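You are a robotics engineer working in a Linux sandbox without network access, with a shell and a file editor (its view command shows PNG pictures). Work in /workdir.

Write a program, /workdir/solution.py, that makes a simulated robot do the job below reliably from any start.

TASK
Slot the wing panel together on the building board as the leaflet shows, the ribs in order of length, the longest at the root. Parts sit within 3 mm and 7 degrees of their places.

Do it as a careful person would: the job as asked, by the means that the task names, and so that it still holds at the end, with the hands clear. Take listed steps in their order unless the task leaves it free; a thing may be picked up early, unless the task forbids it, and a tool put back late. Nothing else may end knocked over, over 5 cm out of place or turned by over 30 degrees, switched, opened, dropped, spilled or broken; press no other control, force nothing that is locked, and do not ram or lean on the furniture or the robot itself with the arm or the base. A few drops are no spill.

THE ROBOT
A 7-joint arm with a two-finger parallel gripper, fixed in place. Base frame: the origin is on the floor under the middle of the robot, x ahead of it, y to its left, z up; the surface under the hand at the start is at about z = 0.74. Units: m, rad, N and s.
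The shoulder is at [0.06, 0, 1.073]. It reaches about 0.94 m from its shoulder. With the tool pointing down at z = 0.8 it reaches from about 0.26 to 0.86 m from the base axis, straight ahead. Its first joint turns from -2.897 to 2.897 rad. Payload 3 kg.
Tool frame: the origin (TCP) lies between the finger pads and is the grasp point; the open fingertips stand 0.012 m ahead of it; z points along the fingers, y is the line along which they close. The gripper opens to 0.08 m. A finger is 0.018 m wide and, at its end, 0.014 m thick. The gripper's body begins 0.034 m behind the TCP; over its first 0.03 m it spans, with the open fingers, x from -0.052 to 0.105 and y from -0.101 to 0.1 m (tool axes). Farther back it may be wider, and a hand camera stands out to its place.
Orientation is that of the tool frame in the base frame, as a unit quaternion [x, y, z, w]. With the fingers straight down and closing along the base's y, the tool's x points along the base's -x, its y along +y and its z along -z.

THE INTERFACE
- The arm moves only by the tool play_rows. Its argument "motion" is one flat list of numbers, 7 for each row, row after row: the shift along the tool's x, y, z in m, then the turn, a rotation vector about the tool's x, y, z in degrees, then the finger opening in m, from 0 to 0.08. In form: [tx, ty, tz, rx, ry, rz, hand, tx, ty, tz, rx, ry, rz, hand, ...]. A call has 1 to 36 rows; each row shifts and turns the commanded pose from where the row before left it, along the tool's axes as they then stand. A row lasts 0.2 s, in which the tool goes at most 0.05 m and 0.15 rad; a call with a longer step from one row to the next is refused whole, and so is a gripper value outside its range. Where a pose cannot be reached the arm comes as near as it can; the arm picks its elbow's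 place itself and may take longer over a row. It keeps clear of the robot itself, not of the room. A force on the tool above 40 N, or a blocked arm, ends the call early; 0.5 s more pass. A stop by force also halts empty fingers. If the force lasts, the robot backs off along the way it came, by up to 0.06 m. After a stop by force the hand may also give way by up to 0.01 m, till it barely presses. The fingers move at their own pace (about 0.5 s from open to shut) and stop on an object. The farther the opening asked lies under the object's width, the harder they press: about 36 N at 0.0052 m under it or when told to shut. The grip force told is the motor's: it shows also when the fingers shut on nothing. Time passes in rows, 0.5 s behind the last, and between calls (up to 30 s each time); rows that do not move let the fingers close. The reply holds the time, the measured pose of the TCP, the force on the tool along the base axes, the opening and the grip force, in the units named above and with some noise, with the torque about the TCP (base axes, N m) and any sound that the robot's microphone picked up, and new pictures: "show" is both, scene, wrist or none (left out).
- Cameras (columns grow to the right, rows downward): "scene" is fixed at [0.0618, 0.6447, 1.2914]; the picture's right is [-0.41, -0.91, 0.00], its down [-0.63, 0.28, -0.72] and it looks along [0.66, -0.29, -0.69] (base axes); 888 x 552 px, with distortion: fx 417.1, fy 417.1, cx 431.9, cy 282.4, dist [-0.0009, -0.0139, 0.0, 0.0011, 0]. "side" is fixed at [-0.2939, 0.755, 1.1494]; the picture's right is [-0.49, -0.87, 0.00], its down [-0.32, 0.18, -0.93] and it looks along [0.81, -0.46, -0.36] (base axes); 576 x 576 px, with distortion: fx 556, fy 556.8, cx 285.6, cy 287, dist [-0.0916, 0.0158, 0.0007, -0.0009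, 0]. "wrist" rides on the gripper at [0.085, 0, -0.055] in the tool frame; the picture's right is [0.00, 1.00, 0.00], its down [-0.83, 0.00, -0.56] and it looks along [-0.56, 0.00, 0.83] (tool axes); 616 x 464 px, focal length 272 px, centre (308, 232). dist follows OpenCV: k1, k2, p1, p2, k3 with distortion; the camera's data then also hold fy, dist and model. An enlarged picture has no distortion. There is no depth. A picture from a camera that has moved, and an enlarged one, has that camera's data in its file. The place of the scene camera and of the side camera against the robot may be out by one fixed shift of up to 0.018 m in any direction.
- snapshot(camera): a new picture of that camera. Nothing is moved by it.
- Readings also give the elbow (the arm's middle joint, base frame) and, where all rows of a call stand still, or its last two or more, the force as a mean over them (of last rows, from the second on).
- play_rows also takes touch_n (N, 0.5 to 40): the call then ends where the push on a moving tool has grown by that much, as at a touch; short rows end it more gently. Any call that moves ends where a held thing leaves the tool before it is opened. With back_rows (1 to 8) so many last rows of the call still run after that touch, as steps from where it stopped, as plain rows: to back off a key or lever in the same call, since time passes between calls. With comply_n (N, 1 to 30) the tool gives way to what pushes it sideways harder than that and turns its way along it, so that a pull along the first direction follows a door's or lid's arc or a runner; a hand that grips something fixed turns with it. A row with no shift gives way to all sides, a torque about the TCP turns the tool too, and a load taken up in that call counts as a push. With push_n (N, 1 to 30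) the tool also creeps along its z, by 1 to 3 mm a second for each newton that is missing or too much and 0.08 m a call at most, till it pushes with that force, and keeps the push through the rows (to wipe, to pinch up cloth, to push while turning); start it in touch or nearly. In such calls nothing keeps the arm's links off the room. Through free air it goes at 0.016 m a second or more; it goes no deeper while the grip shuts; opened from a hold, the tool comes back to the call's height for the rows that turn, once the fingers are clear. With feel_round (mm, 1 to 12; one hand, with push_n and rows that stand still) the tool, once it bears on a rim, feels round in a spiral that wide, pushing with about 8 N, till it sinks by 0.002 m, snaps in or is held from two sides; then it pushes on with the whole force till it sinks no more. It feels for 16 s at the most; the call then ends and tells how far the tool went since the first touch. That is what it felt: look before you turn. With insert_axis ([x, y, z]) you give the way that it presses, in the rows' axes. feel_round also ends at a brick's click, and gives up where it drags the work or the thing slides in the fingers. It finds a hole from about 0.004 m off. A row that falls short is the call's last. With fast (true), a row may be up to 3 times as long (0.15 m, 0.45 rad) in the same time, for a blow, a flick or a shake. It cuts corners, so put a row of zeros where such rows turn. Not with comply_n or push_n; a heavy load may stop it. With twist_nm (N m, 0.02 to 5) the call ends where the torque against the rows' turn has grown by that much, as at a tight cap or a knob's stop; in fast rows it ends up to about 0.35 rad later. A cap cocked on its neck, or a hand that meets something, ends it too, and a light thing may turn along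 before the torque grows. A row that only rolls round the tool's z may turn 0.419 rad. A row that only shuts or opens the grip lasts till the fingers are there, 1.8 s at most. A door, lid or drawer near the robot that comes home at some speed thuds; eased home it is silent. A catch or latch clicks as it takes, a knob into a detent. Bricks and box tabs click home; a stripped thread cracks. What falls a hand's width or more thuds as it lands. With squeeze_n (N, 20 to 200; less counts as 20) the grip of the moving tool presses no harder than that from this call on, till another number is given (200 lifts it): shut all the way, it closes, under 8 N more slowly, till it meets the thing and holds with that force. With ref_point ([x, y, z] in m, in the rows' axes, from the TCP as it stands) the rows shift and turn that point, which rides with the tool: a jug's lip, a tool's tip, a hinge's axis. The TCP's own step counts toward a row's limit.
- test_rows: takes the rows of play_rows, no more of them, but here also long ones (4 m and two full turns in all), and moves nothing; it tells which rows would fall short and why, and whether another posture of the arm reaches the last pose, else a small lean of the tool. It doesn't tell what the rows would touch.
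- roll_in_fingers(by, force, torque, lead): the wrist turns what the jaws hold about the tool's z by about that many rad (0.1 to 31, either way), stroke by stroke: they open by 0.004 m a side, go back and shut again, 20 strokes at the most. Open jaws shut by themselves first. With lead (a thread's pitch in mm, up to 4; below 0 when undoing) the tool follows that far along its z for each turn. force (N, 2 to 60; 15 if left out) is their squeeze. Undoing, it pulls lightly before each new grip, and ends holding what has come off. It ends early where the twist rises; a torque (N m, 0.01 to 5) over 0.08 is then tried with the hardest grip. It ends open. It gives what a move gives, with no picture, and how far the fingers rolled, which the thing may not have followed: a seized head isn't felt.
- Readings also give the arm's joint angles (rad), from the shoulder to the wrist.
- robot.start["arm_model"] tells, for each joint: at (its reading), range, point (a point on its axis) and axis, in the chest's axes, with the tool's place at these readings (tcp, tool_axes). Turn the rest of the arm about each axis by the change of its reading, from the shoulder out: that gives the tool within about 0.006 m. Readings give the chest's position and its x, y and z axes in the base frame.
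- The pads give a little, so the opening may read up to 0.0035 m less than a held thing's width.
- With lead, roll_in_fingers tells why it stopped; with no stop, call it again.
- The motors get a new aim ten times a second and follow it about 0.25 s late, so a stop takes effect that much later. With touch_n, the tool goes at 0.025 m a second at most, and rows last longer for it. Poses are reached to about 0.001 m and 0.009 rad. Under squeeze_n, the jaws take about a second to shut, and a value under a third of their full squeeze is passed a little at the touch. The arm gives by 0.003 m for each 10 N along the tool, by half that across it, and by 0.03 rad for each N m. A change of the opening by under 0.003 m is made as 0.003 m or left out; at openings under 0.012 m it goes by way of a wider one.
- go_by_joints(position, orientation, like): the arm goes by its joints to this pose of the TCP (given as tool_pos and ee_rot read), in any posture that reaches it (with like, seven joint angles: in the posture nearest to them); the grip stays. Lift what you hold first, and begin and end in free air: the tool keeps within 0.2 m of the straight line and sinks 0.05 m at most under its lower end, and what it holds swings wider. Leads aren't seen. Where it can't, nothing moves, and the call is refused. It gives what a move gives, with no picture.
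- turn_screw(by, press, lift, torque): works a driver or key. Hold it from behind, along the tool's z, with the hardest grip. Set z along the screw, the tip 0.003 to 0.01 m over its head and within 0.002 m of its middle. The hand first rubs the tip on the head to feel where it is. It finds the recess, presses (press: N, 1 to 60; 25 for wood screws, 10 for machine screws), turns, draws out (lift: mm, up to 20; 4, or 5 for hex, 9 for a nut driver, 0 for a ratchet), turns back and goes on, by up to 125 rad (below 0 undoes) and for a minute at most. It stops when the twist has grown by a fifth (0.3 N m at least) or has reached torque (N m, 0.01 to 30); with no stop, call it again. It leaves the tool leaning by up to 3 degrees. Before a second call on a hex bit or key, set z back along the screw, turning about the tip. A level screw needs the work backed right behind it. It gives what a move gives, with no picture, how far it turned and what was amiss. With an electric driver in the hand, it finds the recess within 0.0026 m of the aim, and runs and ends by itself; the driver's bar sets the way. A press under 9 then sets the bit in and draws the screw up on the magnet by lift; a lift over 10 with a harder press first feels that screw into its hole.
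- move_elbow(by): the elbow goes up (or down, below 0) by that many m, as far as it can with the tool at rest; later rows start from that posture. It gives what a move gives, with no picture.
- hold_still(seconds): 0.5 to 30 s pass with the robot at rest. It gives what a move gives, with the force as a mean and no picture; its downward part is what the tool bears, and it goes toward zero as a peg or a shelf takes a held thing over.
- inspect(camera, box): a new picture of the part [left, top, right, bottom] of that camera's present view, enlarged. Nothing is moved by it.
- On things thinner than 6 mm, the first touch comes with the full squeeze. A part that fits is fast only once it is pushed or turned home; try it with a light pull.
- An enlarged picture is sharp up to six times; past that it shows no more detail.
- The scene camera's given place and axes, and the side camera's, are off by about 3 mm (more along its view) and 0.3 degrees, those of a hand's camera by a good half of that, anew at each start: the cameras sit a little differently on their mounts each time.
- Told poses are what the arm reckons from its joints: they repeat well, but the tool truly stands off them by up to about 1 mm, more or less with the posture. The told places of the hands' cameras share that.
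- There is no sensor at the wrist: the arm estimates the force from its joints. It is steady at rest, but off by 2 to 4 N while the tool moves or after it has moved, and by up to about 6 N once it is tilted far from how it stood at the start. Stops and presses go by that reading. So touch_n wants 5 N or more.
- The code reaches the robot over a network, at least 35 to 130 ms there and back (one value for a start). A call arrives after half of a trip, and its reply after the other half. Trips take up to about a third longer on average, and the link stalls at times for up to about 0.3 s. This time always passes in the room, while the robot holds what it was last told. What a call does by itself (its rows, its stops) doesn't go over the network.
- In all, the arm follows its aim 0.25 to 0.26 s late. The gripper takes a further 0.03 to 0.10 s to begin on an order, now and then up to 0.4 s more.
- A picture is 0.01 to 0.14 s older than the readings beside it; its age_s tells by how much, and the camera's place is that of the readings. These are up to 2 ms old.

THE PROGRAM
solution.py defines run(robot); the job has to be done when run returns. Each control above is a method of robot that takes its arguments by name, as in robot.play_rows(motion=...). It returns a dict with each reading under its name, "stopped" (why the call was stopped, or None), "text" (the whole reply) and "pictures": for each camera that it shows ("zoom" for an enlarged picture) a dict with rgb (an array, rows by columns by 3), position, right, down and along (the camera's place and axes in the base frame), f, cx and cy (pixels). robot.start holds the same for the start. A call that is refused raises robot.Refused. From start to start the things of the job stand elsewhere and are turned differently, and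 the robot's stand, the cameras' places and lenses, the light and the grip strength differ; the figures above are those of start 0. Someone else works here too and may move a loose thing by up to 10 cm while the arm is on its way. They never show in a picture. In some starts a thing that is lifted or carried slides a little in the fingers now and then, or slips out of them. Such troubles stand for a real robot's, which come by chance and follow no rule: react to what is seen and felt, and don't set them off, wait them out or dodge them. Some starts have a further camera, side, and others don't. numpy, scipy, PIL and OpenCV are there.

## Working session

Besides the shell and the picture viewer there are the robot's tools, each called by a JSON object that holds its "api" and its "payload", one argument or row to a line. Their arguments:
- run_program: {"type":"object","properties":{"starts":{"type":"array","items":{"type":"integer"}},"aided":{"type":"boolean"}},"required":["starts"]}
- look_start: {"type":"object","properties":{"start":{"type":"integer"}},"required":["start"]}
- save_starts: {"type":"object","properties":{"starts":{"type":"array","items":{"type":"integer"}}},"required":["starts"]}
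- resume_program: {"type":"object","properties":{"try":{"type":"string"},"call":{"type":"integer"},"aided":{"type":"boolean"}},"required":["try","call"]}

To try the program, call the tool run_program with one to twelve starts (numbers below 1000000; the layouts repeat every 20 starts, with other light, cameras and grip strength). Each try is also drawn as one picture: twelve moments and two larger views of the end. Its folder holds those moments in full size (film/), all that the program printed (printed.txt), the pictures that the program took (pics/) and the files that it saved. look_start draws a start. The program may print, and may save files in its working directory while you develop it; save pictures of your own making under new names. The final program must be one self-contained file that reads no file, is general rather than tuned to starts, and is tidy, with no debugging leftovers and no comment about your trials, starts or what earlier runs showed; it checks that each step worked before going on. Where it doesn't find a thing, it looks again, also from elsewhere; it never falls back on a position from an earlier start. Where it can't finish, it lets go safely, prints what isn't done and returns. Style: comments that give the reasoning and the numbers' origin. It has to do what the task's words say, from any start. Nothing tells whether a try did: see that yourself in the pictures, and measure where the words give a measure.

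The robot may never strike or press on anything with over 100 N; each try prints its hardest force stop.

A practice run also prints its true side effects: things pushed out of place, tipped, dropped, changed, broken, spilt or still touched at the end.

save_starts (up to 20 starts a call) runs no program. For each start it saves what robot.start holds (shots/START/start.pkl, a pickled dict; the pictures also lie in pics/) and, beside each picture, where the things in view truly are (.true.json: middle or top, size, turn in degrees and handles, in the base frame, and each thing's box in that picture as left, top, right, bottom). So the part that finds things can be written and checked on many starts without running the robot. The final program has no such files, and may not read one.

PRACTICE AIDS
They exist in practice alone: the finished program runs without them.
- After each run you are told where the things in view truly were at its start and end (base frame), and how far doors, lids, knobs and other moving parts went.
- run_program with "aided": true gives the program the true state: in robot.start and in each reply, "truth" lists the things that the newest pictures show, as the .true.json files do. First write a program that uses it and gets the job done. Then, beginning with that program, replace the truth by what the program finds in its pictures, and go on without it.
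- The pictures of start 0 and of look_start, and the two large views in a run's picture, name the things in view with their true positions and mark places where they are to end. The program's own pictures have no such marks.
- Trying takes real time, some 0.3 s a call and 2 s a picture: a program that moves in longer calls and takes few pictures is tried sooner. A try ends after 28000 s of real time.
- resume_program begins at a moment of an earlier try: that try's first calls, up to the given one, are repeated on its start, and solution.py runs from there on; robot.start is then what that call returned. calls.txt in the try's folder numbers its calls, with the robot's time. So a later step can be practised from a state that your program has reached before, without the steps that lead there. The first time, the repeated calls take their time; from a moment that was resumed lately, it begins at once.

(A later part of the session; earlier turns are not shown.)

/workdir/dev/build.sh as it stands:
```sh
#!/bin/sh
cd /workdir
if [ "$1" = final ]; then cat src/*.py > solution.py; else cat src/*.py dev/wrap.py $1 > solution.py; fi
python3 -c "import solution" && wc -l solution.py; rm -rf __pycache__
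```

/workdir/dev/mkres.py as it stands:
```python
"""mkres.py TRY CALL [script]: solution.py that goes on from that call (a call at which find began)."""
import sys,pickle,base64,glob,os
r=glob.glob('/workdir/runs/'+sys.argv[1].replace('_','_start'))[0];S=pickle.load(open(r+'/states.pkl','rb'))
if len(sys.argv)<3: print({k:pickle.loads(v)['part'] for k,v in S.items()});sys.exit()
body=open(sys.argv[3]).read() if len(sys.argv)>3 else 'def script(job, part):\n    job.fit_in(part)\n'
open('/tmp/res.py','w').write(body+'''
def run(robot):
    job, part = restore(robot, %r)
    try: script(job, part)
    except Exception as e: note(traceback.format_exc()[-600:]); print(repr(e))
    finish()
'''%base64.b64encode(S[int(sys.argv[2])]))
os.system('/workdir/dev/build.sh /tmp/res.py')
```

```bash
cd /workdir && sed -n 860,1290p solution.py
```

```text
            for x, height, cost in spots for roll in (90, -90) for flip in (0, 180) for pitch in PITCHES[:5]]


def round_grips(width, frame, cost):
    """Grips that close along the frame's y, from every side of that line and reaching a little past it."""
    return [Grip(frame @ tool_pose((0, 0, 0), flip, pitch) @ pose((0, 0, depth)), width, cost - depth / 2, floor_gap=1)
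            for flip in (0, 180) for pitch in range(0, 360, 10) for depth in (5, 3, 1)]


class Part:
    """A part of the kit, its place in the panel (target) and what is known of it. yaws and rolls are the turns
    that leave it the same."""

    def __init__(self, name, kind, shape, target, grips, yaws=(0,), rolls=(0,)):
        self.name, self.kind, self.shape, self.target, self.grips = name, kind, shape, target, grips
        self.goals = [target @ pose(yaw=yaw) for yaw in yaws]
        self.rolls = [pose(shape.middle, roll=roll) @ pose(-shape.middle) for roll in rolls]
        # The score from which a sighting is trusted. A spar's fine notches blur, so it scores low even when right;
        # a servo is so boxy that it scores fairly well in wrong attitudes too.
        self.sure = {'strip': 0.8, 'spar': 0.66, 'rib': 0.75, 'servo': 0.92}[kind]
        self.side = {'rib': 1, 'servo': 0}.get(kind, -1)  # its rack is past the tip (1) or the root (-1), or none
        self.family = [self]   # the parts that it could be mistaken for
        self.at = None         # where it was last seen or left
        self.doubted = None    # where the last look before a grip didn't bear that out
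        self.misses = 0        # grips in a row that failed
        self.dropped = self.placed = False

    @property
    def middle(self):
        return apply(self.at, self.shape.middle)

    def right_way_up(self, at):
        return max((at @ roll for roll in self.rolls), key=lambda same: same[2, 2])

    def obstacles(self):
        at = self.target if self.placed else self.at
        return [box.placed(at) for box in self.shape.solids or [self.shape.box]]

    def seated(self, at, limits):
        """Whether this pose is within the limits of the part's place: sideways at its middle, in height at its worst
        corner, and in degrees."""
        goal = max(self.goals, key=lambda goal: goal[:3, 0] @ at[:3, 0])
        corners = self.shape.box.corners() * (1, 0, 1)
        errors = apply(at, corners) - apply(goal, corners)
        angle = Rotation.from_matrix((inv(goal) @ at)[:3, :3]).magnitude()
        return bool(np.less([norm(errors.mean(0)[:2]), np.abs(errors[:, 2]).max(), np.degrees(angle)], limits).all())


# Places and costs for holding a long part: near its middle it hangs level and is pushed home evenly.
ALONG = [(x, abs(x) / 30 + max(0, abs(x) - 75) / 5) for x in (0, 25, -25, 50, -50, 75, -75, 100, -100, 140, -140)]


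def make_strip(name, shape, target, tip, rolls):
    """tip is the fingertips' height on the strip: as low as what lies under its place allows, for a firm hold."""
    grips = face_grips(2 * shape.box.high[1], [(x, tip, cost) for x, cost in ALONG])
    return Part(name, 'strip', shape, target, grips, (0, 180), rolls)


def make_spar(name, shape, target, tip):
    """Held low by its faces, or else above the board's guides; lying flat, by its edges."""
    grips = face_grips(3, [(x, z, cost + extra) for x, cost in ALONG for z, extra in ((tip, 0), (10.5, 6))])
    grips += edge_grips([(x, shape.box.high[2], abs(x) / 30) for x in (25, -25, 0, 100, -100, 135, -135)])
    return Part(name, 'spar', shape, target, grips, (0, 180))


def make_rib(k):
    """The k-th rib from the root. They stand 50 apart, and each is 7.03 shorter as the trailing edge slants by 8
    degrees. The best hold is midway between the two spars, where the fingers fit and the push goes into both."""
    tail = 110.4 - 7.03 * k
    grips = face_grips(3, [(18, 11, 0), (18, 14, 3), (-16, 12, 5), (52, 9, 5)])
    grips += edge_grips([(0, 27, 0), (-14, 26.5, 3)] + [(x, rib_height(x - 9, tail), x / 9) for x in (18, 34, 52)])
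    return Part(f'rib {k + 1}', 'rib', rib_shape(tail), pose((50 * k - 150, 0.2, 0), 90), grips)


def make_servo(k):
    """It hangs by its tabs in the spars' wide notches, with the horn towards the trailing edge. It is held above the
    tabs; a fallen one by whichever of its three widths is free, and one at the limit of the reach askew."""
    grips = face_grips(13, [(0, 13, 0)])
    grips += face_grips(30, [(1, 13, 2), (1, 18, 6)], 90)  # from the case's one end to the horn's tip
    grips += round_grips(42, pose((0, 0, 11), 90), 14) + round_grips(13, pose((0, 0, 14)), 14)
    grips += round_grips(29.6, pose((4, 0, 14.8), roll=90), 20)
    grips += [Grip(tips_over((0, 0, 11), flip, pitch), 13, 25, skew=skew)
              for skew in (-40, -20, 20, 40) for flip in (0, 180) for pitch in (-30, -40, -48)]
    return Part(f'servo {k + 1}', 'servo', servo_shape(), pose((150 * k - 75, 18, 1), 90), grips)


def kit():
    """The parts in the order of the leaflet's steps, with their places on the plan."""
    ribs = [make_rib(k) for k in range(7)]
    for rib in ribs:
        rib.family = ribs
    square = (0, 90, 180, 270)
    return [make_strip('trailing edge', strip_shape(16, 8, 'cream'), pose((0, 98.8, 0), -8), 0.5, (0, 180)),
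            make_spar('brown spar', spar_shape(19, 9, 'brown'), pose((0, 0, 0)), 5),
            make_spar('pale spar', spar_shape(15, 7, 'cream'), pose((0, 35.9, 0)), 4),
            *ribs, make_servo(0), make_servo(1),
            make_strip('leading edge', strip_shape(10, 10, 'red'), pose((0, -36.6, 3.8)), 0, square),
            make_strip('carbon spar', strip_shape(6, 6, 'black'), pose((0, 0.2, 20.8)), -0.3, square)]


def centred(shape, place, yaw, pitch=0.0, roll=0.0):
    """The shape turned like this, with its middle at the place."""
    return pose(place, yaw, pitch, roll) @ pose(-shape.middle)


def resting(shape, place, floor, yaw, pitch=0.0, roll=0.0):
    """The shape turned like this, with its middle over the place and its lowest point on the floor."""
    at = centred(shape, (place[0], place[1], 0), yaw, pitch, roll)
    return raised(at, floor - shape.box.placed(at).corners()[:, 2].min())


def fit(shape, views, at):
    """The score and the refined pose. One that is sunk in the table or the board by more than any measuring error
    scores nothing."""
    at = refine(shape, views, at, (5, 5, 3, 2, 2, 5))
    points = apply(at, shape.points)
    sunk = points[:, 2].min() < TABLE - 4 or BOARD.distance(points).min() < -3
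    return 0 if sunk else verdict(*agreement(shape, views, at)), at


def sightings(part, views, poses):
    """(score, pose, part) wherever the part shows near these poses. For a rib, all seven lengths are tried there,
    and the sighting is of the one that fits best."""
    found = []
    for guess in poses:
        score, at = fit(part.shape, views, guess)
        if score > 0.5 and not any(np.abs(at - seen).max() < 0.5 for _, seen, _ in found):
            rivals = [(*fit(other.shape, views, at), other) for other in part.family if other is not part]
            found.append(max([(score, at, part), *rivals], key=lambda sighting: sighting[0]))
    return found


def standing(part, sweeps, yaws, rolls=(0,)):
    """Sightings of the part level on the table, on a rack (2 to 4 under the board's top) or on the board. A long
    part may also have one end off its rack, which tilts it by 1.7 degrees."""
    shape, found = part.shape, []
    rests = [(TABLE, 0), (-3, 0), (0, 0)] + [(TABLE, tilt) for tilt in (-1.7, 1.7) if shape.radius > 100]
    for roll in rolls:
        seeds = [resting(shape, sweeps[0].area[:2, 3], floor, yaw, tilt, roll) for yaw in yaws for floor, tilt in rests]
        found += search(shape, sweeps, seeds, 6)
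    return sightings(part, [sweep.view for sweep in sweeps], found)


def tumbled(part, sweeps, yaws):
    """Sightings of a part that may lie in any way, near the table's height or on top of the panel. Each view alone
    tells where it could be in that picture; both together then tell how far off and how slanted."""
    shape, middle = part.shape, sweeps[0].area[:2, 3]
    rolls = (0, 30, -30, 90) if part.kind == 'strip' else range(-120, 121, 30)
    turns = [(pitch * shape.step, roll) for pitch in (0, -6, 6) for roll in rolls]
    turns += [(pitch, 0) for pitch in range(60, 301, 30) if part.kind == 'servo']
    seeds = [centred(shape, (*middle, height), yaw, *turn) for yaw in yaws for height in (-3, 18) for turn in turns]
    poses = []
    for sweep in sweeps:
        for at in attitudes(shape, sweep, seeds, 16):
            poses.append(in_depth(shape, sweeps, in_depth(shape, sweeps, at, sweep.view.place), sweep.view.place))
    return sightings(part, [sweep.view for sweep in sweeps], poses)


# ----------------------------------------------------------------------------------------------------------- The job

CAMERA = pose((85, 0, -55)) @ pose(yaw=90, roll=-34.2)  # the hand camera's stated pose on the tool
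# Regions that together cover the mat round the board, each small enough for one sharp picture.
STATIONS = [Box(-length, length, -width, width, TABLE, 25, pose((x, y, 0), yaw)) for x, y, yaw, length, width in (
    (-320, 95, 90, 205, 130), (0, 215, 0, 200, 75), (315, 195, 90, 100, 115), (315, -10, 90, 120, 115),
    (0, -95, 0, 200, 75))]
GROUND = [Box(-900, 900, -900, 900, -90, TABLE), Box(*BOARD.limits[:4], -90, 0)]
WALL = Box(520, 900, -900, 900, -90, 900)  # the bench ends at a wall past the rib racks
# The blocks on the board that hold the leading edge, the two spars and the trailing edge.
GUIDES = [Box(x - 8, x + 8, -half, half, 0, top, pose((0, y, 0), yaw)) for x in (-125, 125)
          for y, yaw, half, top in ((-45, 0, 2.5, 14), (0, 0, 6, 9), (36, 0, 6, 9), (98.8, -8, 13, 7))]
EDGES = (pose((0, BOARD.low[1], 0)), pose((0, BOARD.high[1], 0), 180))  # the board's long edges, y pointing inwards
MAT = Box(-400, 400, -140, 230, -90, 90)  # where a part may be pushed: short of the table's edge and the leaflet
PANEL = Box(-175, 175, -50, 135, 0, 32)
LEAFLET_LEAN = 26  # how far the leaflet's page leans back
# Limits for Part.seated. The task allows 3 mm and 7 degrees; the snug ones leave room for the measuring error.
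SNUG, TOLERATED = (1.8, 1.6, 6), (2.6, 2.4, 7)
CARRY = 72  # the TCP's height on its way: a load hangs up to 35 under it, and the panel is up to 31 high
# Pushes at which a move stops. The force reading is off by up to 4 N in motion, so a light touch is twice that.
LIGHT, MEDIUM, FIRM = 8, 10, 12


class Unfinished(Exception):
    """The job can't go on."""


def camera_at(place, heading, pitch=0.0):
    """The tool's pose that has the hand camera at this place."""
    tool = tool_pose(place, heading, pitch)
    return shifted(tool, -tool[:3, :3] @ CAMERA[:3, 3])


class Job:
    def __init__(self, robot):
        self.robot = robot
        self.arm = Arm(robot)
        self.mount = Mount(CAMERA)
        self.lens = View(robot.start['pictures']['wrist'])  # to work out what a picture would show
        self.parts = kit()
        # Until the leaflet has been seen, the hand keeps out of all the room behind the mat.
        self.leaflet = Box(-400, 400, 0, 60, 0, 300, pose((0, 240, TABLE), roll=-LEAFLET_LEAN))
        self.load = np.zeros((0, 3))  # points of the carried part in the tool frame
        self.fixtures = list(GUIDES)

    # Getting about and taking pictures

    def room(self, tool):
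        """How far the hand and its load are from the leaflet and the wall."""
        points = np.vstack([HAND, finger_points(self.arm.opening), self.load])
        return clearance(apply(tool, points), (self.leaflet, WALL))

    def travel(self, goal):
        """Goes to the goal at the carrying height or above. If the straight way passes within 15 of the leaflet or
        the wall, or too far from or near the robot, it goes by points that are drawn in to the board's long axis."""
        arm = self.arm
        ends = [raised(tool, max(0, CARRY - tool[2, 3])) for tool in (arm.tool, goal)]
        drawn_in = [shifted(tool, (min(330 - tool[0, 3], 0), 40 - tool[1, 3], 0)) for tool in ends]
        ways = [[ends[0], *via, ends[1], goal] for via in ([], drawn_in[:1], drawn_in[1:], drawn_in)]
        wanted = min(15, *(self.room(tool) - 1 for tool in ends))
        cramp = 10 + max(arm.cramp(tool) for tool in ends)

        def is_open(way):
            return all(self.room(tool) > wanted and arm.slack(tool) > 5 and arm.cramp(tool) < cramp
                       for tool in arm.path(way[:-1], 40)[1:])

        return arm.go(*next(filter(is_open, ways), ways[-1]), still=1)

    def lift(self):
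        """Draws the fingers straight up and out from between the parts."""
        arm = self.arm
        arm.go(raised(arm.tool, 25), raised(arm.tool, max(30, CARRY - arm.tool[2, 3])), step=15)

    def picture(self, box=None):
        """A view from the hand camera, whole or with this box of pixels enlarged."""
        if box is None:
            picture = self.robot.snapshot(camera='wrist')['pictures']['wrist']
        else:
            picture = self.robot.inspect(camera='wrist', box=box)['pictures']['zoom']
        view = View(picture, self.arm.told()[:3, 3])
        view.at = inv(self.arm.board) @ self.mount.camera(view)
        view.prepare(self.mount.white, self.arm.tool, self.arm.width)
        return view

    def pixels(self, tool, points):
        """Where the points would show in the hand camera with the tool at this pose."""
        self.lens.at = tool @ CAMERA
        return self.lens.project(points)

    def viewpoints(self, region):
        """Two tool poses that show the region whole and above the fingers, which fill the picture's lower third.
        Near and broadside is best for detail, and up to 60 degrees apart for depth."""
        arm, corners = self.arm, region.corners()
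        middle = corners.mean(0)
        options = []
        for turn, tilt in product(range(0, 360, 15), (35, 24, 12)):
            heading = bearing(region.at[:3, 0]) + turn
            ray = pose(yaw=heading, pitch=90 - tilt)[:3, 0]
            for distance in range(220, 480, 25):
                eye = middle - distance * ray
                tool = camera_at(eye, heading)
                pixels = self.pixels(tool, corners)
                shown = self.lens.inside(pixels).all() and pixels[:, 1].max() < 1.35 * self.lens.centre[1]
                before_leaflet = eye[1] < 300  # from farther back, it would be in the way
                if shown and before_leaflet and arm.reaches(tool, 25) and not arm.cramp(tool) and self.room(tool) > 30:
                    end_on = np.cos(np.radians(turn)) ** 2
                    options.append((distance / 250 + 2 * end_on + abs(arm.twist(tool)) / 900, ray, tool))
                    break
        if not options:
            return []
        costs, rays, tools = map(np.array, zip(*options))
        apart = np.minimum(norm(rays - rays[:, None], axis=2), 1.05)
        pair = np.unravel_index(np.argmin(costs + costs[:, None] - 3 * apart), apart.shape)
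        now = arm.numbers(arm.tool)[3]
        return sorted(tools[list(pair)], key=lambda tool: abs(arm.numbers(tool)[3] - now))

    def look(self, region):
        """Two enlarged views of the region, or none if the arm can't get them."""
        views = []
        if self.arm.tool[2, 3] < CARRY - 5:  # the fingers open wide only once they are above the parts
            self.arm.go(raised(self.arm.tool, CARRY - self.arm.tool[2, 3]))
        self.arm.opening = 80
        for tool in self.viewpoints(region):
            self.travel(tool)
            self.arm.raise_elbow()
            pixels = np.clip(self.pixels(self.arm.tool, region.corners()), 0, self.lens.rgb.shape[1::-1])
            views.append(self.picture([int(value) for value in (*pixels.min(0), *pixels.max(0))]))
        return views

    def sweeps(self, region, half, margin):
        middle = region.corners().mean(0)
        area = pose(middle * (1, 1, 0), bearing(region.at[:3, 0]))
        return [Sweep(view, area, half, margin) for view in self.look(region)]

    # Finding the board, the leaflet and the parts

    def find_board(self):
        """Goes above what looks like the board and checks for the plan's lines. If they aren't there, it looks over
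        the table from straight ahead, from the left and from the right."""
        arm = self.arm
        views = [View(self.robot.start['pictures'][camera]) for camera in ('wrist', 'scene')]
        for azimuth in (0, 50, -50, None):
            arm.board = rough_board(views, arm.shoulder_in_base)
            arm.go(camera_at((0, -60, 360), 90), still=2)
            view = self.picture()
            view.at = view.told
            arm.board, lines = self.mount.calibrate([view], rough_board([view], arm.shoulder_in_base))
            if lines > 90:  # over a third of PLAN
                return
            if azimuth is not None:
                arm.board = np.eye(4)
                arm.go(tool_pose(400 * direction(azimuth) + (0, 0, BOARD_HEIGHT + 350), azimuth), still=2)
                views = [self.picture()]
        raise Unfinished('the building board was not found')

    def calibrate(self):
        """Pictures from three headings, near and far and with a lean tell the mount's error from the board's pose."""
        views = []
        for place, heading, pitch in (((0, -60, 300), 90, 0), ((-300, -80, 300), 90, 0), ((-200, 30, 220), 0, 0),
                                      ((-100, -67, 115), 90, 0), ((100, -67, 115), 90, 0), ((200, 30, 220), 180, 0),
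                                      ((300, -80, 300), 90, 0), ((0, 20, 260), 90, 28)):
            tool = camera_at(place, heading, pitch)
            if self.arm.reaches(tool) and self.travel(tool):
                views.append(self.picture())
        self.arm.board, lines = self.mount.calibrate(views, self.arm.board)
        if lines < 400:  # not even two whole pictures' worth
            raise Unfinished('the plan on the board could not be measured')

    def find_leaflet(self):
        """Narrows the keep-out behind the mat to the leaflet itself, which is 420 wide and 300 up its page."""
        for x in (0, 100, -100):
            self.travel(camera_at((x, 70, 320), 90))
            foot = leaflet_foot(self.picture())
            if foot is not None:
                self.leaflet = Box(-213, 213, 0, 60, 0, 300, foot @ pose(roll=-LEAFLET_LEAN))
                return

    def others(self, part):
        return [other for other in self.parts if other is not part and other.at is not None]

    def best(self, part, found):
        """The score and pose of the best sighting of this part that isn't just another part. A near tie goes to the
        expected pose: the edge of an end stop, say, can pass for the end of the strip beside it."""
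        def rank(sighting):
            return -sighting[0] - 0.04 * (part.at is not None and alike(sighting[1], part.at))

        for score, at, seen in sorted(found, key=rank):
            points = apply(at, part.shape.points)
            if seen is part and all(np.mean(other.shape.box.placed(other.at).distance(points) < 1) < 0.5
                                    for other in self.others(part)):
                return score, part.right_way_up(at)
        return 0, None

    def survey(self):
        """A first look round, so that the parts are known as obstacles too. On their racks they lie about square to
        the span; servos stand any way round, and either fits either place. What is missed is searched for later."""
        found = []
        for station in STATIONS:
            wanted = [part for part in self.parts if part.side in (0, np.sign(station.at[0, 3]))]
            sweeps = self.sweeps(station, station.high[:2], max(part.shape.radius for part in wanted))
            for part in wanted if sweeps else ():
                found += standing(part, sweeps, np.arange(*((80, 100) if part.side else (0, 360)), part.shape.step))
        for score, at, seen in sorted(found, key=lambda sighting: -sighting[0]):
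            for part in self.parts:
                if part.at is None and (part is seen or part.kind == seen.kind == 'servo'):
                    part.at = self.best(part, [(score, at, part)])[1]

    @staticmethod
    def around(part, margin):
        """The box round the part, level and along it, with this margin."""
        frame = pose(part.middle * (1, 1, 0), bearing(part.at[:3, 0]))
        corners = apply(inv(frame), part.shape.box.placed(part.at).corners())
        low, high = corners.min(0) - (margin, margin, 2), corners.max(0) + (margin, margin, 8)
        return Box(*np.c_[low, high].ravel(), frame)

    def look_closely(self, part, again=True):
        """Looks at the part where it is thought to be; returns the best score and pose."""
        shape = part.shape
        # The search is long lengthwise, as a part can be mistaken for itself a few notches along.
        sweeps = self.sweeps(self.around(part, 18), (max(14, 0.65 * shape.radius), 14), shape.radius)
        if not sweeps:
            return 0, None
        yaw, pitch, roll = angles(part.at)
        seeds = [centred(shape, part.middle + (0, 0, up), yaw + turn * shape.step, pitch + tilt * shape.step, roll)
                 for turn in range(-4, 5) for up, tilt in ((0, 0), (3, 0), (-3, 0), (7, 0), (3, 2), (3, -2))]
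        poses = [part.at, *search(shape, sweeps, seeds, 3)]
        poses += [in_depth(shape, sweeps, at, sweep.view.place)
                  for sweep in sweeps for at in search(shape, [sweep], seeds[::6], 2)]
        found = sightings(part, [sweep.view for sweep in sweeps], poses)
        if self.best(part, found)[0] < part.sure + 0.1:  # it may have fallen over, a servo facing any way
            turns = np.arange(55) if part.kind == 'servo' else np.arange(-3, 4)
            found += tumbled(part, sweeps, yaw + 1.5 * shape.step * turns)
        score, at = self.best(part, found)
        if again and at is not None and norm(apply(at, shape.middle) - part.middle) > 15:  # partly out of the picture
            part.at = at
            return self.look_closely(part, again=False)
        return score, at

    def look_widely(self, part, region, half, yaws):
        """Looks for the part level at any yaw and slanted at these, then closely at the best guess; returns the
        score and pose."""
        sweeps = self.sweeps(region, half, part.shape.radius)
        if not sweeps:
            return 0, None
        every_yaw = np.arange(0, 360 / len(part.goals), part.shape.step)
        _, at = self.best(part, standing(part, sweeps, every_yaw, (0, 90, -90)) + tumbled(part, sweeps, yaws))
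        if at is None:
            return 0, None
        part.at = at
        return self.look_closely(part)

    def searches(self, part):
        """Results of ever wider looks: where the part should be, as far as a drop takes it, as far as someone may
        have moved it (100), and then all over the mat and the board, the nearest region first."""
        step, last = 1.5 * part.shape.step, np.zeros(3)
        every_yaw = np.arange(0, 360 / len(part.goals), step)
        if part.at is not None:
            last, yaw = part.middle, bearing(part.at[:3, 0])
            near, wide = self.around(part, 55), self.around(part, 110)
            if not part.dropped:
                yield self.look_closely(part)
            yield self.look_widely(part, near, (55, 55), yaw + step * np.arange(-14, 15))
            yield self.look_widely(part, wide, (110, 110), every_yaw)
        for station in sorted([*STATIONS, BOARD], key=lambda station: station.distance(last)):
            yield self.look_widely(part, station, (station.high - station.low)[:2] / 2, every_yaw)

    def find(self, part):
        """Looks till the part is seen for sure, which takes less where it was expected. Failing that, the best
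        fair sighting counts; False if there was none."""
        best, found, before = 0.8 * part.sure, None, part.at
        for score, at in self.searches(part):
            if score > best:
                best, found = score, at
```

```bash
cd /workdir && sed -n 1290,1695p solution.py
```

```text
                best, found = score, at
                if score > part.sure * (0.85 if before is not None and alike(at, before) else 1):
                    break
        part.at, part.dropped = before if found is None else found, False
        return found is not None

    # Choosing a grip

    def tool_for(self, at, grip):
        """The tool's pose for this grip on a part that lies so, or None if the part is tilted too far for it.

        The hand is 200 wide along the line of closing, so that line is kept level. The shutting pads right a thin
        part from about 45 degrees and a thick one from about 35."""
        tool = at @ grip.approach
        heading, pitch, roll = self.arm.numbers(tool)[3:]
        if tool[2, 2] > -0.55 or abs(roll) > (46 if grip.by_edges or grip.width <= 10 else 36):
            return None
        ahead = TIP - (1.5 if grip.by_edges else 5)  # where the pads meet the part; levelling turns about that point
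        sink = grip.width / 2 * abs(tool[2, 1]) if grip.by_edges else 0  # down to a slanted plate's lower edge
        return tool_pose(apply(tool, (0, 0, ahead)) - (0, 0, sink), heading, pitch) @ pose((0, 0, -ahead))

    def obstacles(self, part):
        return self.fixtures + [box for other in self.others(part) for box in other.obstacles()]

    def finger_gap(self, tool, grip, obstacles):
        """The room beside the fingers when they stand 1 off the part. What a flat plate lies on doesn't count."""
        near = [box for box in obstacles if box.distance(tool[:3, 3]) < 70]
        fingers = apply(raised(tool, 1.5 * grip.by_edges), finger_points(grip.width + 2))
        return clearance(fingers, [*near, self.leaflet])

    def awkwardness(self, tool, grip, obstacles):
        """Infinite if the tool can't stand so; else a cost, on the scale of Grip.cost, for little room round the
        fingers (under 4) or the hand (under 15), a stretched or cramped arm and a twisted wrist."""
        arm = self.arm
        if not arm.reaches(tool) or clearance(apply(tool, finger_points(grip.width + 5)), GROUND) < grip.floor_gap:
            return np.inf
        near = [box for box in obstacles if box.distance(tool[:3, 3]) < 130]
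        hand = apply(tool, HAND)  # points 15 apart, so small things are given 5 more
        hand_gap = min(clearance(hand, near) - 5, clearance(hand, [*GROUND, self.leaflet, WALL]))
        gap = self.finger_gap(tool, grip, near)
        if hand_gap < 3 or gap < 0.5:
            return np.inf
        return (2 * max(0, 4 - gap) + max(0, 15 - hand_gap) / 3 + max(0, 40 - arm.slack(tool)) / 6
                + arm.cramp(tool) / 3 + max(0, abs(arm.twist(tool)) - 90) / 20)

    def plan(self, part, goals):
        """The grip and the goal that are handiest at both ends of the move, or None."""
        obstacles = self.obstacles(part)
        best, choice = np.inf, None
        for grip in sorted(part.grips, key=lambda grip: grip.cost):
            if grip.cost >= best:
                break
            pick = self.tool_for(part.at, grip)
            if pick is None:
                continue
            cost = grip.cost + self.awkwardness(pick, grip, obstacles)
            for goal in goals if cost < best else ():
                put = goal @ grip.at
                turn = abs(self.arm.numbers(put)[3] - self.arm.numbers(pick)[3])
                total = cost + turn / 200 + self.awkwardness(put, grip, obstacles)
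                if total < best:
                    best, choice = total, (grip, goal)
        return choice

    # Moving a part

    def holds(self, grip):
        """Whether the opening fits the grip. The pads give by up to 3.5, and an edge grip may lie in a notch."""
        return max(1, 0.6 * grip.width if grip.by_edges else grip.width - 4) < self.arm.width < grip.width + 2

    def still_there(self, part, grip):
        """A last look from just above the part. It corrects the pose across the part, where the fingers have least
        room, and shows whether the part has been moved. So close, the fingers may hide most of it: if the part has
        been found at the same spot again since this look last failed, that counts for more."""
        view = self.picture()
        at = refine(part.shape, [view], part.at, (0.5, 3, 0.5, 0.3, 0.2, 2))
        edges, colours = agreement(part.shape, [view], at, least=0)
        if edges > 0.35 and colours > 0.15 and self.tool_for(at, grip) is not None:
            part.at = at
        elif part.doubted is None or not alike(part.doubted, part.at):
            part.doubted = part.at
            return False
        return True

    def pick(self, part, grip):
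        """Brings the fingers down round the part and shuts them; True if they hold it."""
        arm = self.arm
        tool = self.tool_for(part.at, grip)
        # The fingers open by 3 a side, more for a part that stands askew between them, but less if room is short.
        slant = 0 if grip.by_edges else 26 * norm(np.cross(tool[:3, 1], (part.at @ grip.at)[:3, 1]))
        arm.opening = grip.width + min(6 + slant, 2 + self.finger_gap(tool, grip, self.obstacles(part)))
        if not (self.travel(raised(tool, 40)) and self.still_there(part, grip)):
            return False
        tool = self.tool_for(part.at, grip)
        arm.go(raised(tool, 30), tool, step=10, touch_n=MEDIUM)
        if norm(arm.tool[:3, 3] - tool[:3, 3]) > 0.7:
            arm.go(tool, step=4, touch_n=MEDIUM)
        if arm.tool[2, 3] > tool[2, 3] + 1.5:  # a finger has landed on something
            return False
        if grip.by_edges:  # a flat plate is only 3 high, so the fingertips feel for what it lies on
            arm.go(tool @ pose((0, 0, 3)), step=1, touch_n=5)
        elif grip.width == 3 and abs(part.at[2, 1]) > 0.08:  # a plate that leans by 5 degrees is righted on its foot
            part.at = part.at @ pose(roll=-angles(part.at)[2])
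            arm.go(tool @ pose((0, (inv(tool) @ part.at @ grip.at)[1, 3], 0)), step=2, touch_n=LIGHT)
        arm.grip(0)
        return self.holds(grip)

    def lower(self, tool, push):
        """Goes down to this pose or to a touch. A stop acts 0.25 s late, so the last 5 mm are a creep."""
        arm = self.arm
        if arm.tool[2, 3] < tool[2, 3] + 8 or arm.go(raised(tool, 5), step=4, touch_n=push):
            arm.go(tool, step=1.2, touch_n=push)

    def seat(self, tool):
        """Presses the held part home, aiming 2 too deep as the arm gives by that much under a light push. If it
        bears too high, it sits on a notch's rim: the robot then feels round for the slot."""
        arm = self.arm
        for push in (LIGHT, FIRM):
            self.lower(raised(tool, -2), push)
            if arm.tool[2, 3] < tool[2, 3] + 1:
                return
        arm.play(arm.rest(3), push_n=FIRM, feel_round=3, insert_axis=[float(v) for v in -arm.tool[2, :3]])
        arm.trim(1.0)
        # The spiral ends anywhere in the slot's play, so the part is eased back to the middle, one axis at a time.
        off = tool[:3, 3] - arm.tool[:3, 3]
        arm.go(shifted(arm.tool, off * (1, 0, 0)), shifted(arm.tool, off * (1, 1, 0)), step=1, touch_n=6)

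    def carry(self, part, grip, goal, slot):
        """Takes the held part to the goal, or sets it down where the way was stopped, and notes where it is."""
        arm = self.arm
        # The pads centre the part between them; along them it stays where the arm happened to take it.
        miss = (inv(arm.tool) @ part.at @ grip.approach)[:3, 3]
        held = pose(miss * (1, 0, not grip.by_edges)) @ inv(grip.at)
        self.load = apply(held, part.shape.box.skin(20))
        put = goal @ inv(held)
        above = raised(put, max(PANEL.high[2] + 2 - goal[2, 3], 15))
        arrived = (arm.go(raised(arm.tool, 20), step=10) and self.travel(raised(above, 5)) and arm.go(above)
                   and self.holds(grip))
        if arrived and slot:
            self.seat(put)
        elif self.holds(grip):
            self.lower(put if arrived else raised(arm.tool, -100), LIGHT)
        part.dropped = not self.holds(grip)
        part.at = arm.tool @ held
        if part.dropped:  # it will be somewhere under the hand
            part.at = raised(part.at, 8 - part.middle[2])
        self.load = np.zeros((0, 3))

    def move(self, part, grip, goal, slot):
        """One try at taking the part to the goal; it ends with the hand empty and above the parts."""
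        arm = self.arm
        if self.pick(part, grip):
            part.misses = 0
            self.carry(part, grip, goal, slot)
        else:  # the next try should rather take hold elsewhere
            part.misses += 1
            for other in part.grips:
                other.cost += 4 * (other.width == grip.width and norm(other.at[:3, 3] - grip.at[:3, 3]) < 9)
        if self.holds(grip):  # the push is taken off first, or the hand would spring down as it opens
            arm.go(raised(arm.tool, 0.8))
        arm.grip(max(grip.width + 4, 8))
        self.lift()
        if part.misses == 2:  # the fingers may be landing on a neighbour that has shifted since it was seen
            spot = apply(part.at, grip.at[:3, 3])
            for other in self.others(part):
                if not other.placed and clearance(spot, other.obstacles()) < 60:
                    self.find(other)

    def bring(self, part, goals, slot=False):
        """Tries to move the part to the handiest of the goals; False if no grip serves for any of them."""
        choice = self.plan(part, goals)
        if choice:
            self.move(part, *choice, slot)
        return bool(choice)

    # Dealing with a part that no grip takes straight to its place. Each of these steps returns whether it could be
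    # tried; the next look tells what came of it.

    def free(self, part, poses, margin):
        """Those poses in which the part is this far from everything else."""
        obstacles = [self.leaflet, *self.obstacles(part)]
        return [at for at in poses if clearance(apply(at, part.shape.points), obstacles) > margin]

    def park(self, part, rolls=(0,)):
        """Sets the part down on the mat, 60 before or behind the board, with room for a finger all round."""
        places = [resting(part.shape, (x, y), TABLE, yaw, 0, roll) for x in (0, -70, 70, -140, 140) for y in (200, -120)
                  for yaw in range(0, 360, 90 if part.kind == 'servo' else 180) for roll in rolls]
        return self.bring(part, self.free(part, places, 22))

    def shove(self, *spots, across):
        """Leads the lower edge of the shut fingers' side, which faces across, through these spots. If something is in
        the way on the way down, it is noted as an obstacle."""
        arm = self.arm
        heading = min(bearing(across), bearing(-across), key=lambda turn: abs(arm.twist(tool_pose(spots[0], turn))))
        tools = [tool_pose(spot - 9 * across + (0, 0, TIP), heading) for spot in spots]
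        arm.opening = 0
        if self.travel(raised(tools[0], 35)) and arm.go(raised(tools[0], 10), tools[0], step=8, touch_n=LIGHT):
            arm.go(*tools[1:], step=1.5, touch_n=FIRM)
            arm.go(shifted(arm.tool, -6 * across + (0, 0, 1)), step=2)
        else:
            self.fixtures.append(Box(-9, 9, -FINGER, FINGER, TIP, TIP + 30, arm.tool))
        self.lift()

    def push(self, part, heading, length):
        """Pushes the part low down by the edge that is hindmost on this way, if the fingers have a free lane. Shut,
        they are 30 broad and 18 deep, and they come down 5 behind the part."""
        way = direction(heading)
        points = apply(part.at, part.shape.points)
        back = points[points @ way < (points @ way).min() + 2]
        rear = pose((*back.mean(0)[:2], max(back[:, 2].min(), TABLE) + 1), heading)
        breadth = int(np.ptp(back @ rear[:3, 1]) / 2) + 13
        fences = [self.leaflet, BOARD, *self.obstacles(part)]
        for aside in sorted(range(-breadth, breadth + 1, 4), key=abs):
            lane = rear @ pose((0, aside, 0))
            if clearance(Box(-23, length + 3.5, -15, 15, 0, 20, lane).skin(7), fences) > 0.5:
                self.shove(*apply(lane, [(-5, 0, 0), (length, 0, 0)]), across=way)
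                part.at, part.dropped = shifted(part.at, length * way), True
                return True
        return False

    def stand_up(self, part):
        """Lays a flat plate on the board with its lower edge jutting out, and presses that edge down beside the
        board. The plate swings up and is left leaning there, steeply enough to be gripped by its faces. (The hand
        is too wide to simply turn it upright this near the table.)"""
        shape = part.shape
        jut = min(0.47 * shape.box.high[2] - 2, 8.5)  # short of its balance, and of the board's thickness
        for edge in EDGES:
            goals = [edge @ pose((x - way * shape.middle[0], -jut, 1.5), 90 - 90 * way, 0, -90 * way)
                     for x in (0, 12, -12, 25, -25, 55, -55, 100, -100) for way in (1, -1)]
            outwards = -15 * edge[:3, 1]  # the fingers need room there
            goals = [goal for goal in self.free(part, goals, 2) if self.free(part, [shifted(goal, outwards)], 12)]
            if self.bring(part, goals):
                at = inv(edge) @ part.at
                if not part.dropped and abs(at[1, 3] + jut) < 3:
                    # Down on the outer 2 mm, then on down to the mat, leaving room for twice the plate's thickness.
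                    path = [(2 - jut, 6), (2 - jut, 1.5), (-6.5, -3), (-6.5, TABLE + 1), (-5.5, TABLE + 1)]
                    x = apply(at, shape.middle / 2)[0]
                    self.shove(*apply(edge, [(x, y, z) for y, z in path]), across=edge[:3, 1])
                    part.at = edge @ pose((at[0, 3], -6, TABLE), roll=-25) @ pose(yaw=0 if at[0, 0] > 0 else 180)
                return True
        return False

    def steepen(self, part):
        """Pushes the foot of a plate that leans by up to 70 degrees part of the way towards what it leans on."""
        lean = part.at[:3, 2] * part.shape.box.high[2]
        return part.at[2, 2] > 0.35 and any(self.push(part, bearing(lean), share * norm(lean[:2]))
                                            for share in (0.55, 0.4, 0.25))

    def prop_up(self, part):
        """Leans a fallen servo against an edge of the board, as far upright as the hand can turn it in one go."""
        for slant in (25, 35, 45):
            # Its lower edge stands on the mat, and its side, 6.5 from its middle, just clears the board's rim.
            foot = pose((0, TABLE * np.tan(np.radians(slant)) - 0.5, TABLE), roll=-slant) @ pose((0, -6.5, 0))
            goals = [edge @ pose((x, 0, 0)) @ foot @ pose(yaw=yaw)
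                     for edge in EDGES for x in (25, -25, 75, -75, 160, -160) for yaw in (0, 180)]
            if part.at[2, 2] < np.cos(np.radians(slant + 10)) and self.bring(part, self.free(part, goals, 8)):
                return True
        return False

    def topple(self, part):
        """Tips a strip that stands on its narrow side, by a push above its middle from the roomier side."""
        across = direction(bearing(part.at[:3, 0]) + 90)
        obstacles = self.obstacles(part)
        way = max((across, -across), key=lambda way: clearance(part.middle - 25 * way, obstacles))
        self.shove(*(part.middle + (0, 0, 2) + reach * way for reach in (-12, 8)), across=way)
        part.dropped = True
        return True

    def set_aside(self, part):
        """One step towards having the part upright on the open mat."""
        if self.park(part):
            return True
        if part.at[2, 2] > 0.8:  # upright enough: it is room that is lacking
            return False
        if part.kind == 'strip':
            return self.topple(part)
        if part.kind == 'servo':
            return self.prop_up(part) or self.park(part, (90, -90))
        if abs(part.at[2, 1]) > 0.99:  # flat within 8 degrees
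            return self.stand_up(part)
        return self.steepen(part) or self.park(part, (90, -90))

    def grippable(self, part, at):
        obstacles = self.obstacles(part)
        picks = ((self.tool_for(at, grip), grip) for grip in part.grips)
        return any(tool is not None and self.awkwardness(tool, grip, obstacles) < np.inf for tool, grip in picks)

    def draw_out(self, part):
        """Pushes a part that has no room for the fingers beside it to where it has, by the shortest free way."""
        fences = [self.leaflet, BOARD, *self.obstacles(part)]
        points = apply(part.at, part.shape.points)
        room = min(clearance(points, fences), 2) - 1  # it may slide along what it touches already
        for length, turn in product((25, 45, 80, 120, 160, 200), (0, 180, 90, 270)):
            heading = bearing(part.at[:3, 0]) + turn
            by = length * direction(heading)
            if (all(clearance(points + share * by, fences) > room for share in (0.3, 0.6, 1))
                    and MAT.distance(part.middle + by) < 0 and self.grippable(part, shifted(part.at, 0.8 * by))
                    and self.push(part, heading, length)):
                return True
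        return False

    def jostle(self, part):
        """A short push towards the roomiest side that has a free lane, to change how a hemmed-in part lies."""
        obstacles = self.obstacles(part)
        aims = {heading: part.middle + 25 * direction(heading) for heading in range(0, 360, 45)}
        headings = sorted(aims, key=lambda heading: -clearance(aims[heading], obstacles))
        return any(self.push(part, heading, 18) for heading in headings if MAT.distance(aims[heading]) < 0)

    def clear_away(self, part, points, margin, kinds=()):
        """Sets aside the other part that is nearest to the points, if within the margin: a loose one, or a placed
        one of these kinds."""
        near = [(clearance(points, other.obstacles()), other) for other in self.others(part)
                if not other.placed or other.kind in kinds]
        for distance, other in sorted(near, key=lambda pair: pair[0]):
            if distance < margin and self.find(other) and self.set_aside(other):
                other.placed = False
                self.find(other)
                return True
        return False

    def make_room(self, part):
        """If the part can be gripped, this clears the board's far edge for turning it upright. Otherwise it frees
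        the part itself; for a servo that has fallen into a bay, a rib may come out again."""
        points = apply(part.at, part.shape.points)
        in_panel = PANEL.distance(part.middle) < 0
        far_edge = lattice(range(-130, 230, 10), [BOARD.high[1] + 15], [0])
        if self.grippable(part, part.at) and self.clear_away(part, far_edge, 22):
            return True
        if self.clear_away(part, points, 30, ('rib',) if part.kind == 'servo' and in_panel else ()):
            return True
        return self.draw_out(part) or self.jostle(part)

    # Building

    def slot_in(self, part):
        """Clears the part's place if something lies on it, and otherwise tries to put the part there."""
        return self.clear_away(part, apply(part.target, part.shape.points), 3) or self.bring(part, part.goals, True)

    def fit_in(self, part):
        """Looks and acts in turn till the part is seen in its place. Righting a fallen part can take half a dozen
        steps, so there are enough for several falls. After seven, or if the part can't be gripped again, a fit that
        is just within the task's limits does."""
        for step in range(24):
            if not self.find(part):
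                raise Unfinished(f'the {part.name} was not found')
            part.placed = part.seated(part.at, SNUG if step < 7 and not part.misses else TOLERATED)
            if part.placed:
                return
            if part.misses >= 4:  # more of the same won't help
                part.misses = 0
                if self.make_room(part):
                    continue
            # Parts of earlier steps that had to come out go back in first, once this one is out of their way.
            taken_out = [other for other in self.parts[:self.parts.index(part)] if not other.placed]
            if taken_out and PANEL.distance(part.middle) > 10:
                for other in taken_out:
                    self.fit_in(other)
            elif not ((not taken_out and self.slot_in(part)) or self.set_aside(part) or self.make_room(part)):
                raise Unfinished(f'the {part.name} cannot be gripped where it lies')
        raise Unfinished(f'the {part.name} does not go into its place')

    def check(self, parts):
        """Whether these parts are all still in their places. They hide each other now, so half the usual score
        does. The spars hardly show any more, but the ribs that lock into them vouch for them."""
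        views = self.look(PANEL)
        for part in parts:
            score, at = fit(part.shape, views, part.at)
            if part.kind != 'spar' and not (score > 0.4 and part.seated(at, TOLERATED)):
                _, at = self.look_closely(part)
                part.placed = at is not None and part.seated(at, TOLERATED)
        return all(part.placed for part in parts)

    def build(self):
        self.find_board()
        self.calibrate()
        self.find_leaflet()
        self.survey()
        # The last two strips lock the ribs in, so the panel is checked before them as well as at the end.
        for parts in (self.parts[:-2], self.parts):
            for _ in range(3):
                for part in parts:
                    if not part.placed:
                        self.fit_in(part)
                if self.check(parts):
                    break
                for strip in self.parts[-2:]:  # counted as loose, they are lifted off a rib that has to be reseated
                    strip.placed = False
            else:
                raise Unfinished('the parts do not stay in their places')

    def let_go(self):
        """Sets down whatever the fingers hold, and lifts the hand clear."""
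        arm = self.arm
        if arm.opening == 0 and arm.width > 1:
            self.lower(raised(arm.tool, -150), LIGHT)
            arm.grip(min(arm.width + 6, 80))
        self.lift()


def run(robot):
    job = Job(robot)
    try:
        job.build()
    except Exception as reason:  # whatever ends the job early, nothing may be left in the hand
        job.let_go()
        print(f'Stopped: {reason}. Not in place:', ', '.join(part.name for part in job.parts if not part.placed))
```

```bash
cd /workdir && cat dev/wrap.py && cat dev/drop.py && python3 dev/mkres.py 030_64 && python3 dev/mkres.py 030_72 && python3 dev/mkres.py 030_64 91
```

```text
# ---------------------------------------------------------------- dev only: logging
import json, time, traceback
np.set_printoptions(precision=1, suppress=True, linewidth=250)
_F = None; _J = None; _LOG = []; _N = [0]
def note(*a):
    print('%6.1f c%d' % (_J.arm.reply['clock'], _N[0]), *a, file=_F, flush=True)
def n6(m):
    return None if m is None else np.r_[m[:3, 3], angles(m)]
class Spy:
    def __init__(s, r): s.r = r; s.start = r.start; s.Refused = r.Refused
    def __getattr__(s, k):
        f = getattr(s.r, k)
        def g(**kw):
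            t = f(**kw); _N[0] += 1; s.truth = t.get('truth') or []
            if t.get('stopped'):
                txt = str(t['stopped']).split(';')[0].replace('the force on the tool changed by as much as was asked', 'touch')
                note('   STOP' if 'touch' not in txt and 'feel_round' not in kw else '   stop', k, txt[:140], apply(inv(_J.arm.board), 1000 * np.array(t['tool_pos'])), np.array(t['force']), 'w%.1f' % (1000 * t['grip_width']))
            for l in t['text'].split('\n'):
                if 'sound' in l or 'hear' in l or 'short' in l: note('   TEXT', l[:160])
            return t
        return g
_TAG = ['']
def _wrap(cls, name, after):
    f = getattr(cls, name)
    def g(s, *a, **k):
        t = time.process_time(); old = _TAG[0]
        if cls is Job and name in ('survey', 'look_closely', 'look_widely', 'pick', 'calibrate', 'find_leaflet', 'find_board', 'check'):
            _TAG[0] = name + ':' + (a[0].name if a and isinstance(a[0], Part) else '')
        r = f(s, *a, **k); _TAG[0] = old
        after(s, r, time.process_time() - t, *a, **k); return r
    setattr(cls, name, g)
def _pic(s, v, t, box=None):
    _LOG.append(dict(tag=_TAG[0], told=v.told.tolist(), f=v.focal, c=v.centre.tolist(), tool=s.arm.told().tolist(), grip=s.arm.width, at=v.at.tolist(),
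                     board=s.arm.board.tolist(), white=s.mount.white.tolist(), truth=s.robot.truth, q=s.arm.reply['joint angles'], call=_N[0]))
_wrap(Job, 'picture', _pic)
_wrap(Mount, 'calibrate', lambda s, r, t, v, b: note('cal', len(v), n6(r[0]), r[1], n6(s.correction), s.white, 't%.1f' % t))
_wrap(Job, 'find_leaflet', lambda s, r, t: note('leaflet', n6(s.leaflet.at), 'shoulder', s.arm.shoulder))
_wrap(Job, 'survey', lambda s, r, t: note('survey t%.1f' % t, *['\n      %s %s %s' % (q.name, n6(q.at), getattr(q, 'sc', '')) for q in s.parts]))
_wrap(Job, 'best', lambda s, r, t, p, f: setattr(p, 'sc', ['%d%s' % (100 * x[0], '' if x[2] is p else x[2].name[-2:]) for x in sorted(f, key=lambda x: -x[0])[:3]]))
_wrap(Job, 'look_closely', lambda s, r, t, p, again=True: note('close', p.name, r[0] > p.sure, '%d' % (100 * r[0]), n6(r[1]), *getattr(p, 'sc', ''), 'was', n6(p.at), 't%.1f' % t))
_wrap(Job, 'look_widely', lambda s, r, t, p, g, h, y: note('WIDE', p.name, g.corners().mean(0)[:2], h[0], '%d' % (100 * r[0]), 't%.1f' % t))
_wrap(Job, 'stand_up', lambda s, r, t, p: note('STAND', p.name, r))
for _n in ('prop_up', 'topple', 'park', 'draw_out', 'steepen', 'jostle'):
    _wrap(Job, _n, lambda s, r, t, p, *a, _n=_n: note('STAND', _n, p.name, r))
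_wrap(Job, 'shove', lambda s, r, t, *a, across: note('  shove', a[0], a[-1]))
_wrap(Job, 'plan', lambda s, r, t, p, g: note('  plan', *((n6(r[0].at @ DOWN), r[0].width, n6(r[1])) if r else (None,)), 't%.1f' % t))
_wrap(Job, 'pick', lambda s, r, t, p, g: note('  pick' if r else '  PICKFAIL', n6(p.at), 'w%.1f' % s.arm.width, s.arm.tool[:3, 3] - (p.at @ g.at)[:3, 3]))
_wrap(Job, 'seat', lambda s, r, t, tool, *a: note('  seat', s.arm.tool[:3, 3] - tool[:3, 3], np.array(s.arm.reply['force'])))
_wrap(Job, 'check', lambda s, r, t, parts: note('panel' if r else 'CHECKFAIL', [q.name for q in parts if not q.placed]))
import pickle, base64, zlib
_ST = {}
_find = Job.find
def _find2(s, part):
    _ST[_N[0]] = pickle.dumps(dict(arm={k: v for k, v in vars(s.arm).items() if k not in ('robot', 'reply')}, mount=vars(s.mount), leaflet=s.leaflet.at,
                      lens=(s.lens.focal, s.lens.centre), parts=[(q.at, q.dropped, q.placed) for q in s.parts], part=part.name))
    return _find(s, part)
Job.find = _find2
def restore(robot, blob):
    global _J, _F
    _F = open('log.txt', 'w'); st = pickle.loads(base64.b64decode(blob))
    s = _J = Job.__new__(Job); s.robot = Spy(robot); s.arm = Arm.__new__(Arm); vars(s.arm).update(st['arm']); s.arm.robot = s.robot; s.arm.reply = robot.start
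    s.mount = Mount(CAMERA); vars(s.mount).update(st['mount']); s.parts = kit(); s.load = np.zeros((0, 3)); s.fixtures = list(GUIDES); s.leaflet = Box(-213, 213, 0, 60, 0, 300, st['leaflet'])
    s.lens = View(dict(rgb=np.zeros((464, 616, 3), np.uint8), f=st['lens'][0], cx=st['lens'][1][0] + .5, cy=st['lens'][1][1] + .5, position=[0, 0, 0], right=[1, 0, 0], down=[0, 1, 0], along=[0, 0, 1]))
    for q, x in zip(s.parts, st['parts']): q.at, q.dropped, q.placed = x
    return s, next(q for q in s.parts if q.name == st['part'])
def finish():
    note('END cpu %.0f' % time.process_time())
    json.dump(_LOG, open('log.json', 'w')); pickle.dump(_ST, open('states.pkl', 'wb'))
_init = Job.__init__
def _init2(s, robot):
    global _J
    _init(s, robot); _J = s
Job.__init__ = _init2
_run = run
def run(robot):
    global _F
    _F = open('log.txt', 'w')
    try:
        _run(Spy(robot))
    except Exception:
        note(traceback.format_exc()); print(traceback.format_exc()[-200:])
    finish()

# ---------------------------------------------------------------- dev only: forced drops
WHICH = lambda name, rng, n: CHOICE
_rng = None; _drop = {'left': None, 'n': {}, 'w': 0}
_move = Job.move
def _move2(s, part, grip, goal, slot):
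    global _rng
    if _rng is None: _rng = np.random.default_rng(int(s.lens.rgb.sum()))
    _drop['left'] = None
    n = _drop['n'].get(part.name, 0)
    if slot and n >= 0:
        if WHICH(part.name, _rng, n):
            _drop['left'] = -1; _drop['w'] = grip.width; _drop['share'] = _rng.uniform(0.02, 1.0); _drop['name'] = part.name
        else: _drop['n'][part.name] = -1
    _move(s, part, grip, goal, slot); _drop['left'] = None
Job.move = _move2
_play = Arm.play
def _play2(s, rows, **o):
    if _drop['left'] is not None and s.opening == 0 and len(_J.load) and len(rows) > 5 and not o:
        k = max(1, int(_drop['share'] * len(rows))); _drop['left'] = None; _drop['n'][_drop['name']] = _drop['n'].get(_drop['name'], 0) + 1
        rows = [list(r) for r in rows[:k + 1]]
        for r in rows[k - 1:]: r[6] = (_drop['w'] + 6) / 1000
        _play(s, rows); _play(s, s.rest(2)); note('DROP at', s.tool[:3, 3])
        return False
    return _play(s, rows, **o)
Arm.play = _play2
_fit_in = Job.fit_in
def _fit_in2(s, part):
    if part.name == 'STOPAT': raise Unfinished('test over')
    try: _fit_in(s, part); note('DONE', part.name)
    except Unfinished as e:
        note('FAILED', e); print(e)
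        raise
Job.fit_in = _fit_in2
{47: 'trailing edge', 61: 'trailing edge', 76: 'trailing edge', 91: 'trailing edge', 107: 'trailing edge', 118: 'trailing edge', 130: 'trailing edge', 141: 'trailing edge', 152: 'trailing edge', 163: 'trailing edge', 175: 'trailing edge', 186: 'trailing edge', 197: 'trailing edge', 208: 'trailing edge', 219: 'trailing edge', 231: 'trailing edge', 242: 'trailing edge', 253: 'trailing edge', 264: 'trailing edge', 275: 'trailing edge', 286: 'trailing edge', 296: 'trailing edge', 307: 'trailing edge', 318: 'trailing edge'}
{43: 'trailing edge', 58: 'trailing edge', 72: 'trailing edge', 87: 'trailing edge', 104: 'trailing edge', 119: 'trailing edge', 144: 'trailing edge', 148: 'brown spar', 162: 'brown spar', 173: 'servo 1', 189: 'servo 1', 194: 'brown spar', 199: 'servo 2', 216: 'servo 2', 222: 'brown spar', 234: 'brown spar', 258: 'brown spar', 270: 'brown spar', 281: 'brown spar', 307: 'brown spar', 312: 'pale spar', 329: 'pale spar', 334: 'rib 1', 351: 'rib 1', 355: 'rib 2', 373: 'rib 2', 379: 'rib 3', 395: 'rib 3', 400: 'rib 4', 414: 'rib 4', 436: 'rib 4', 440: 'rib 5', 459: 'rib 5', 464: 'rib 6', 483: 'rib 6', 488: 'rib 7', 504: 'rib 7', 509: 'servo 1', 527: 'servo 1', 532: 'servo 2', 541: 'servo 2', 550: 'servo 2', 565: 'servo 2', 574: 'servo 2', 583: 'servo 2', 592: 'servo 2', 601: 'servo 2', 610: 'servo 2', 619: 'servo 2', 628: 'servo 2', 637: 'servo 2', 664: 'servo 2', 679: 'servo 2', 688: 'servo 2', 697: 'servo 2', 706: 'servo 2', 715: 'servo 2', 724: 'servo 2', 733: 'servo 2', 742: 'servo 2', 751: 'servo 2', 760: 'servo 2', 769: 'servo 2'}
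1787 solution.py
```

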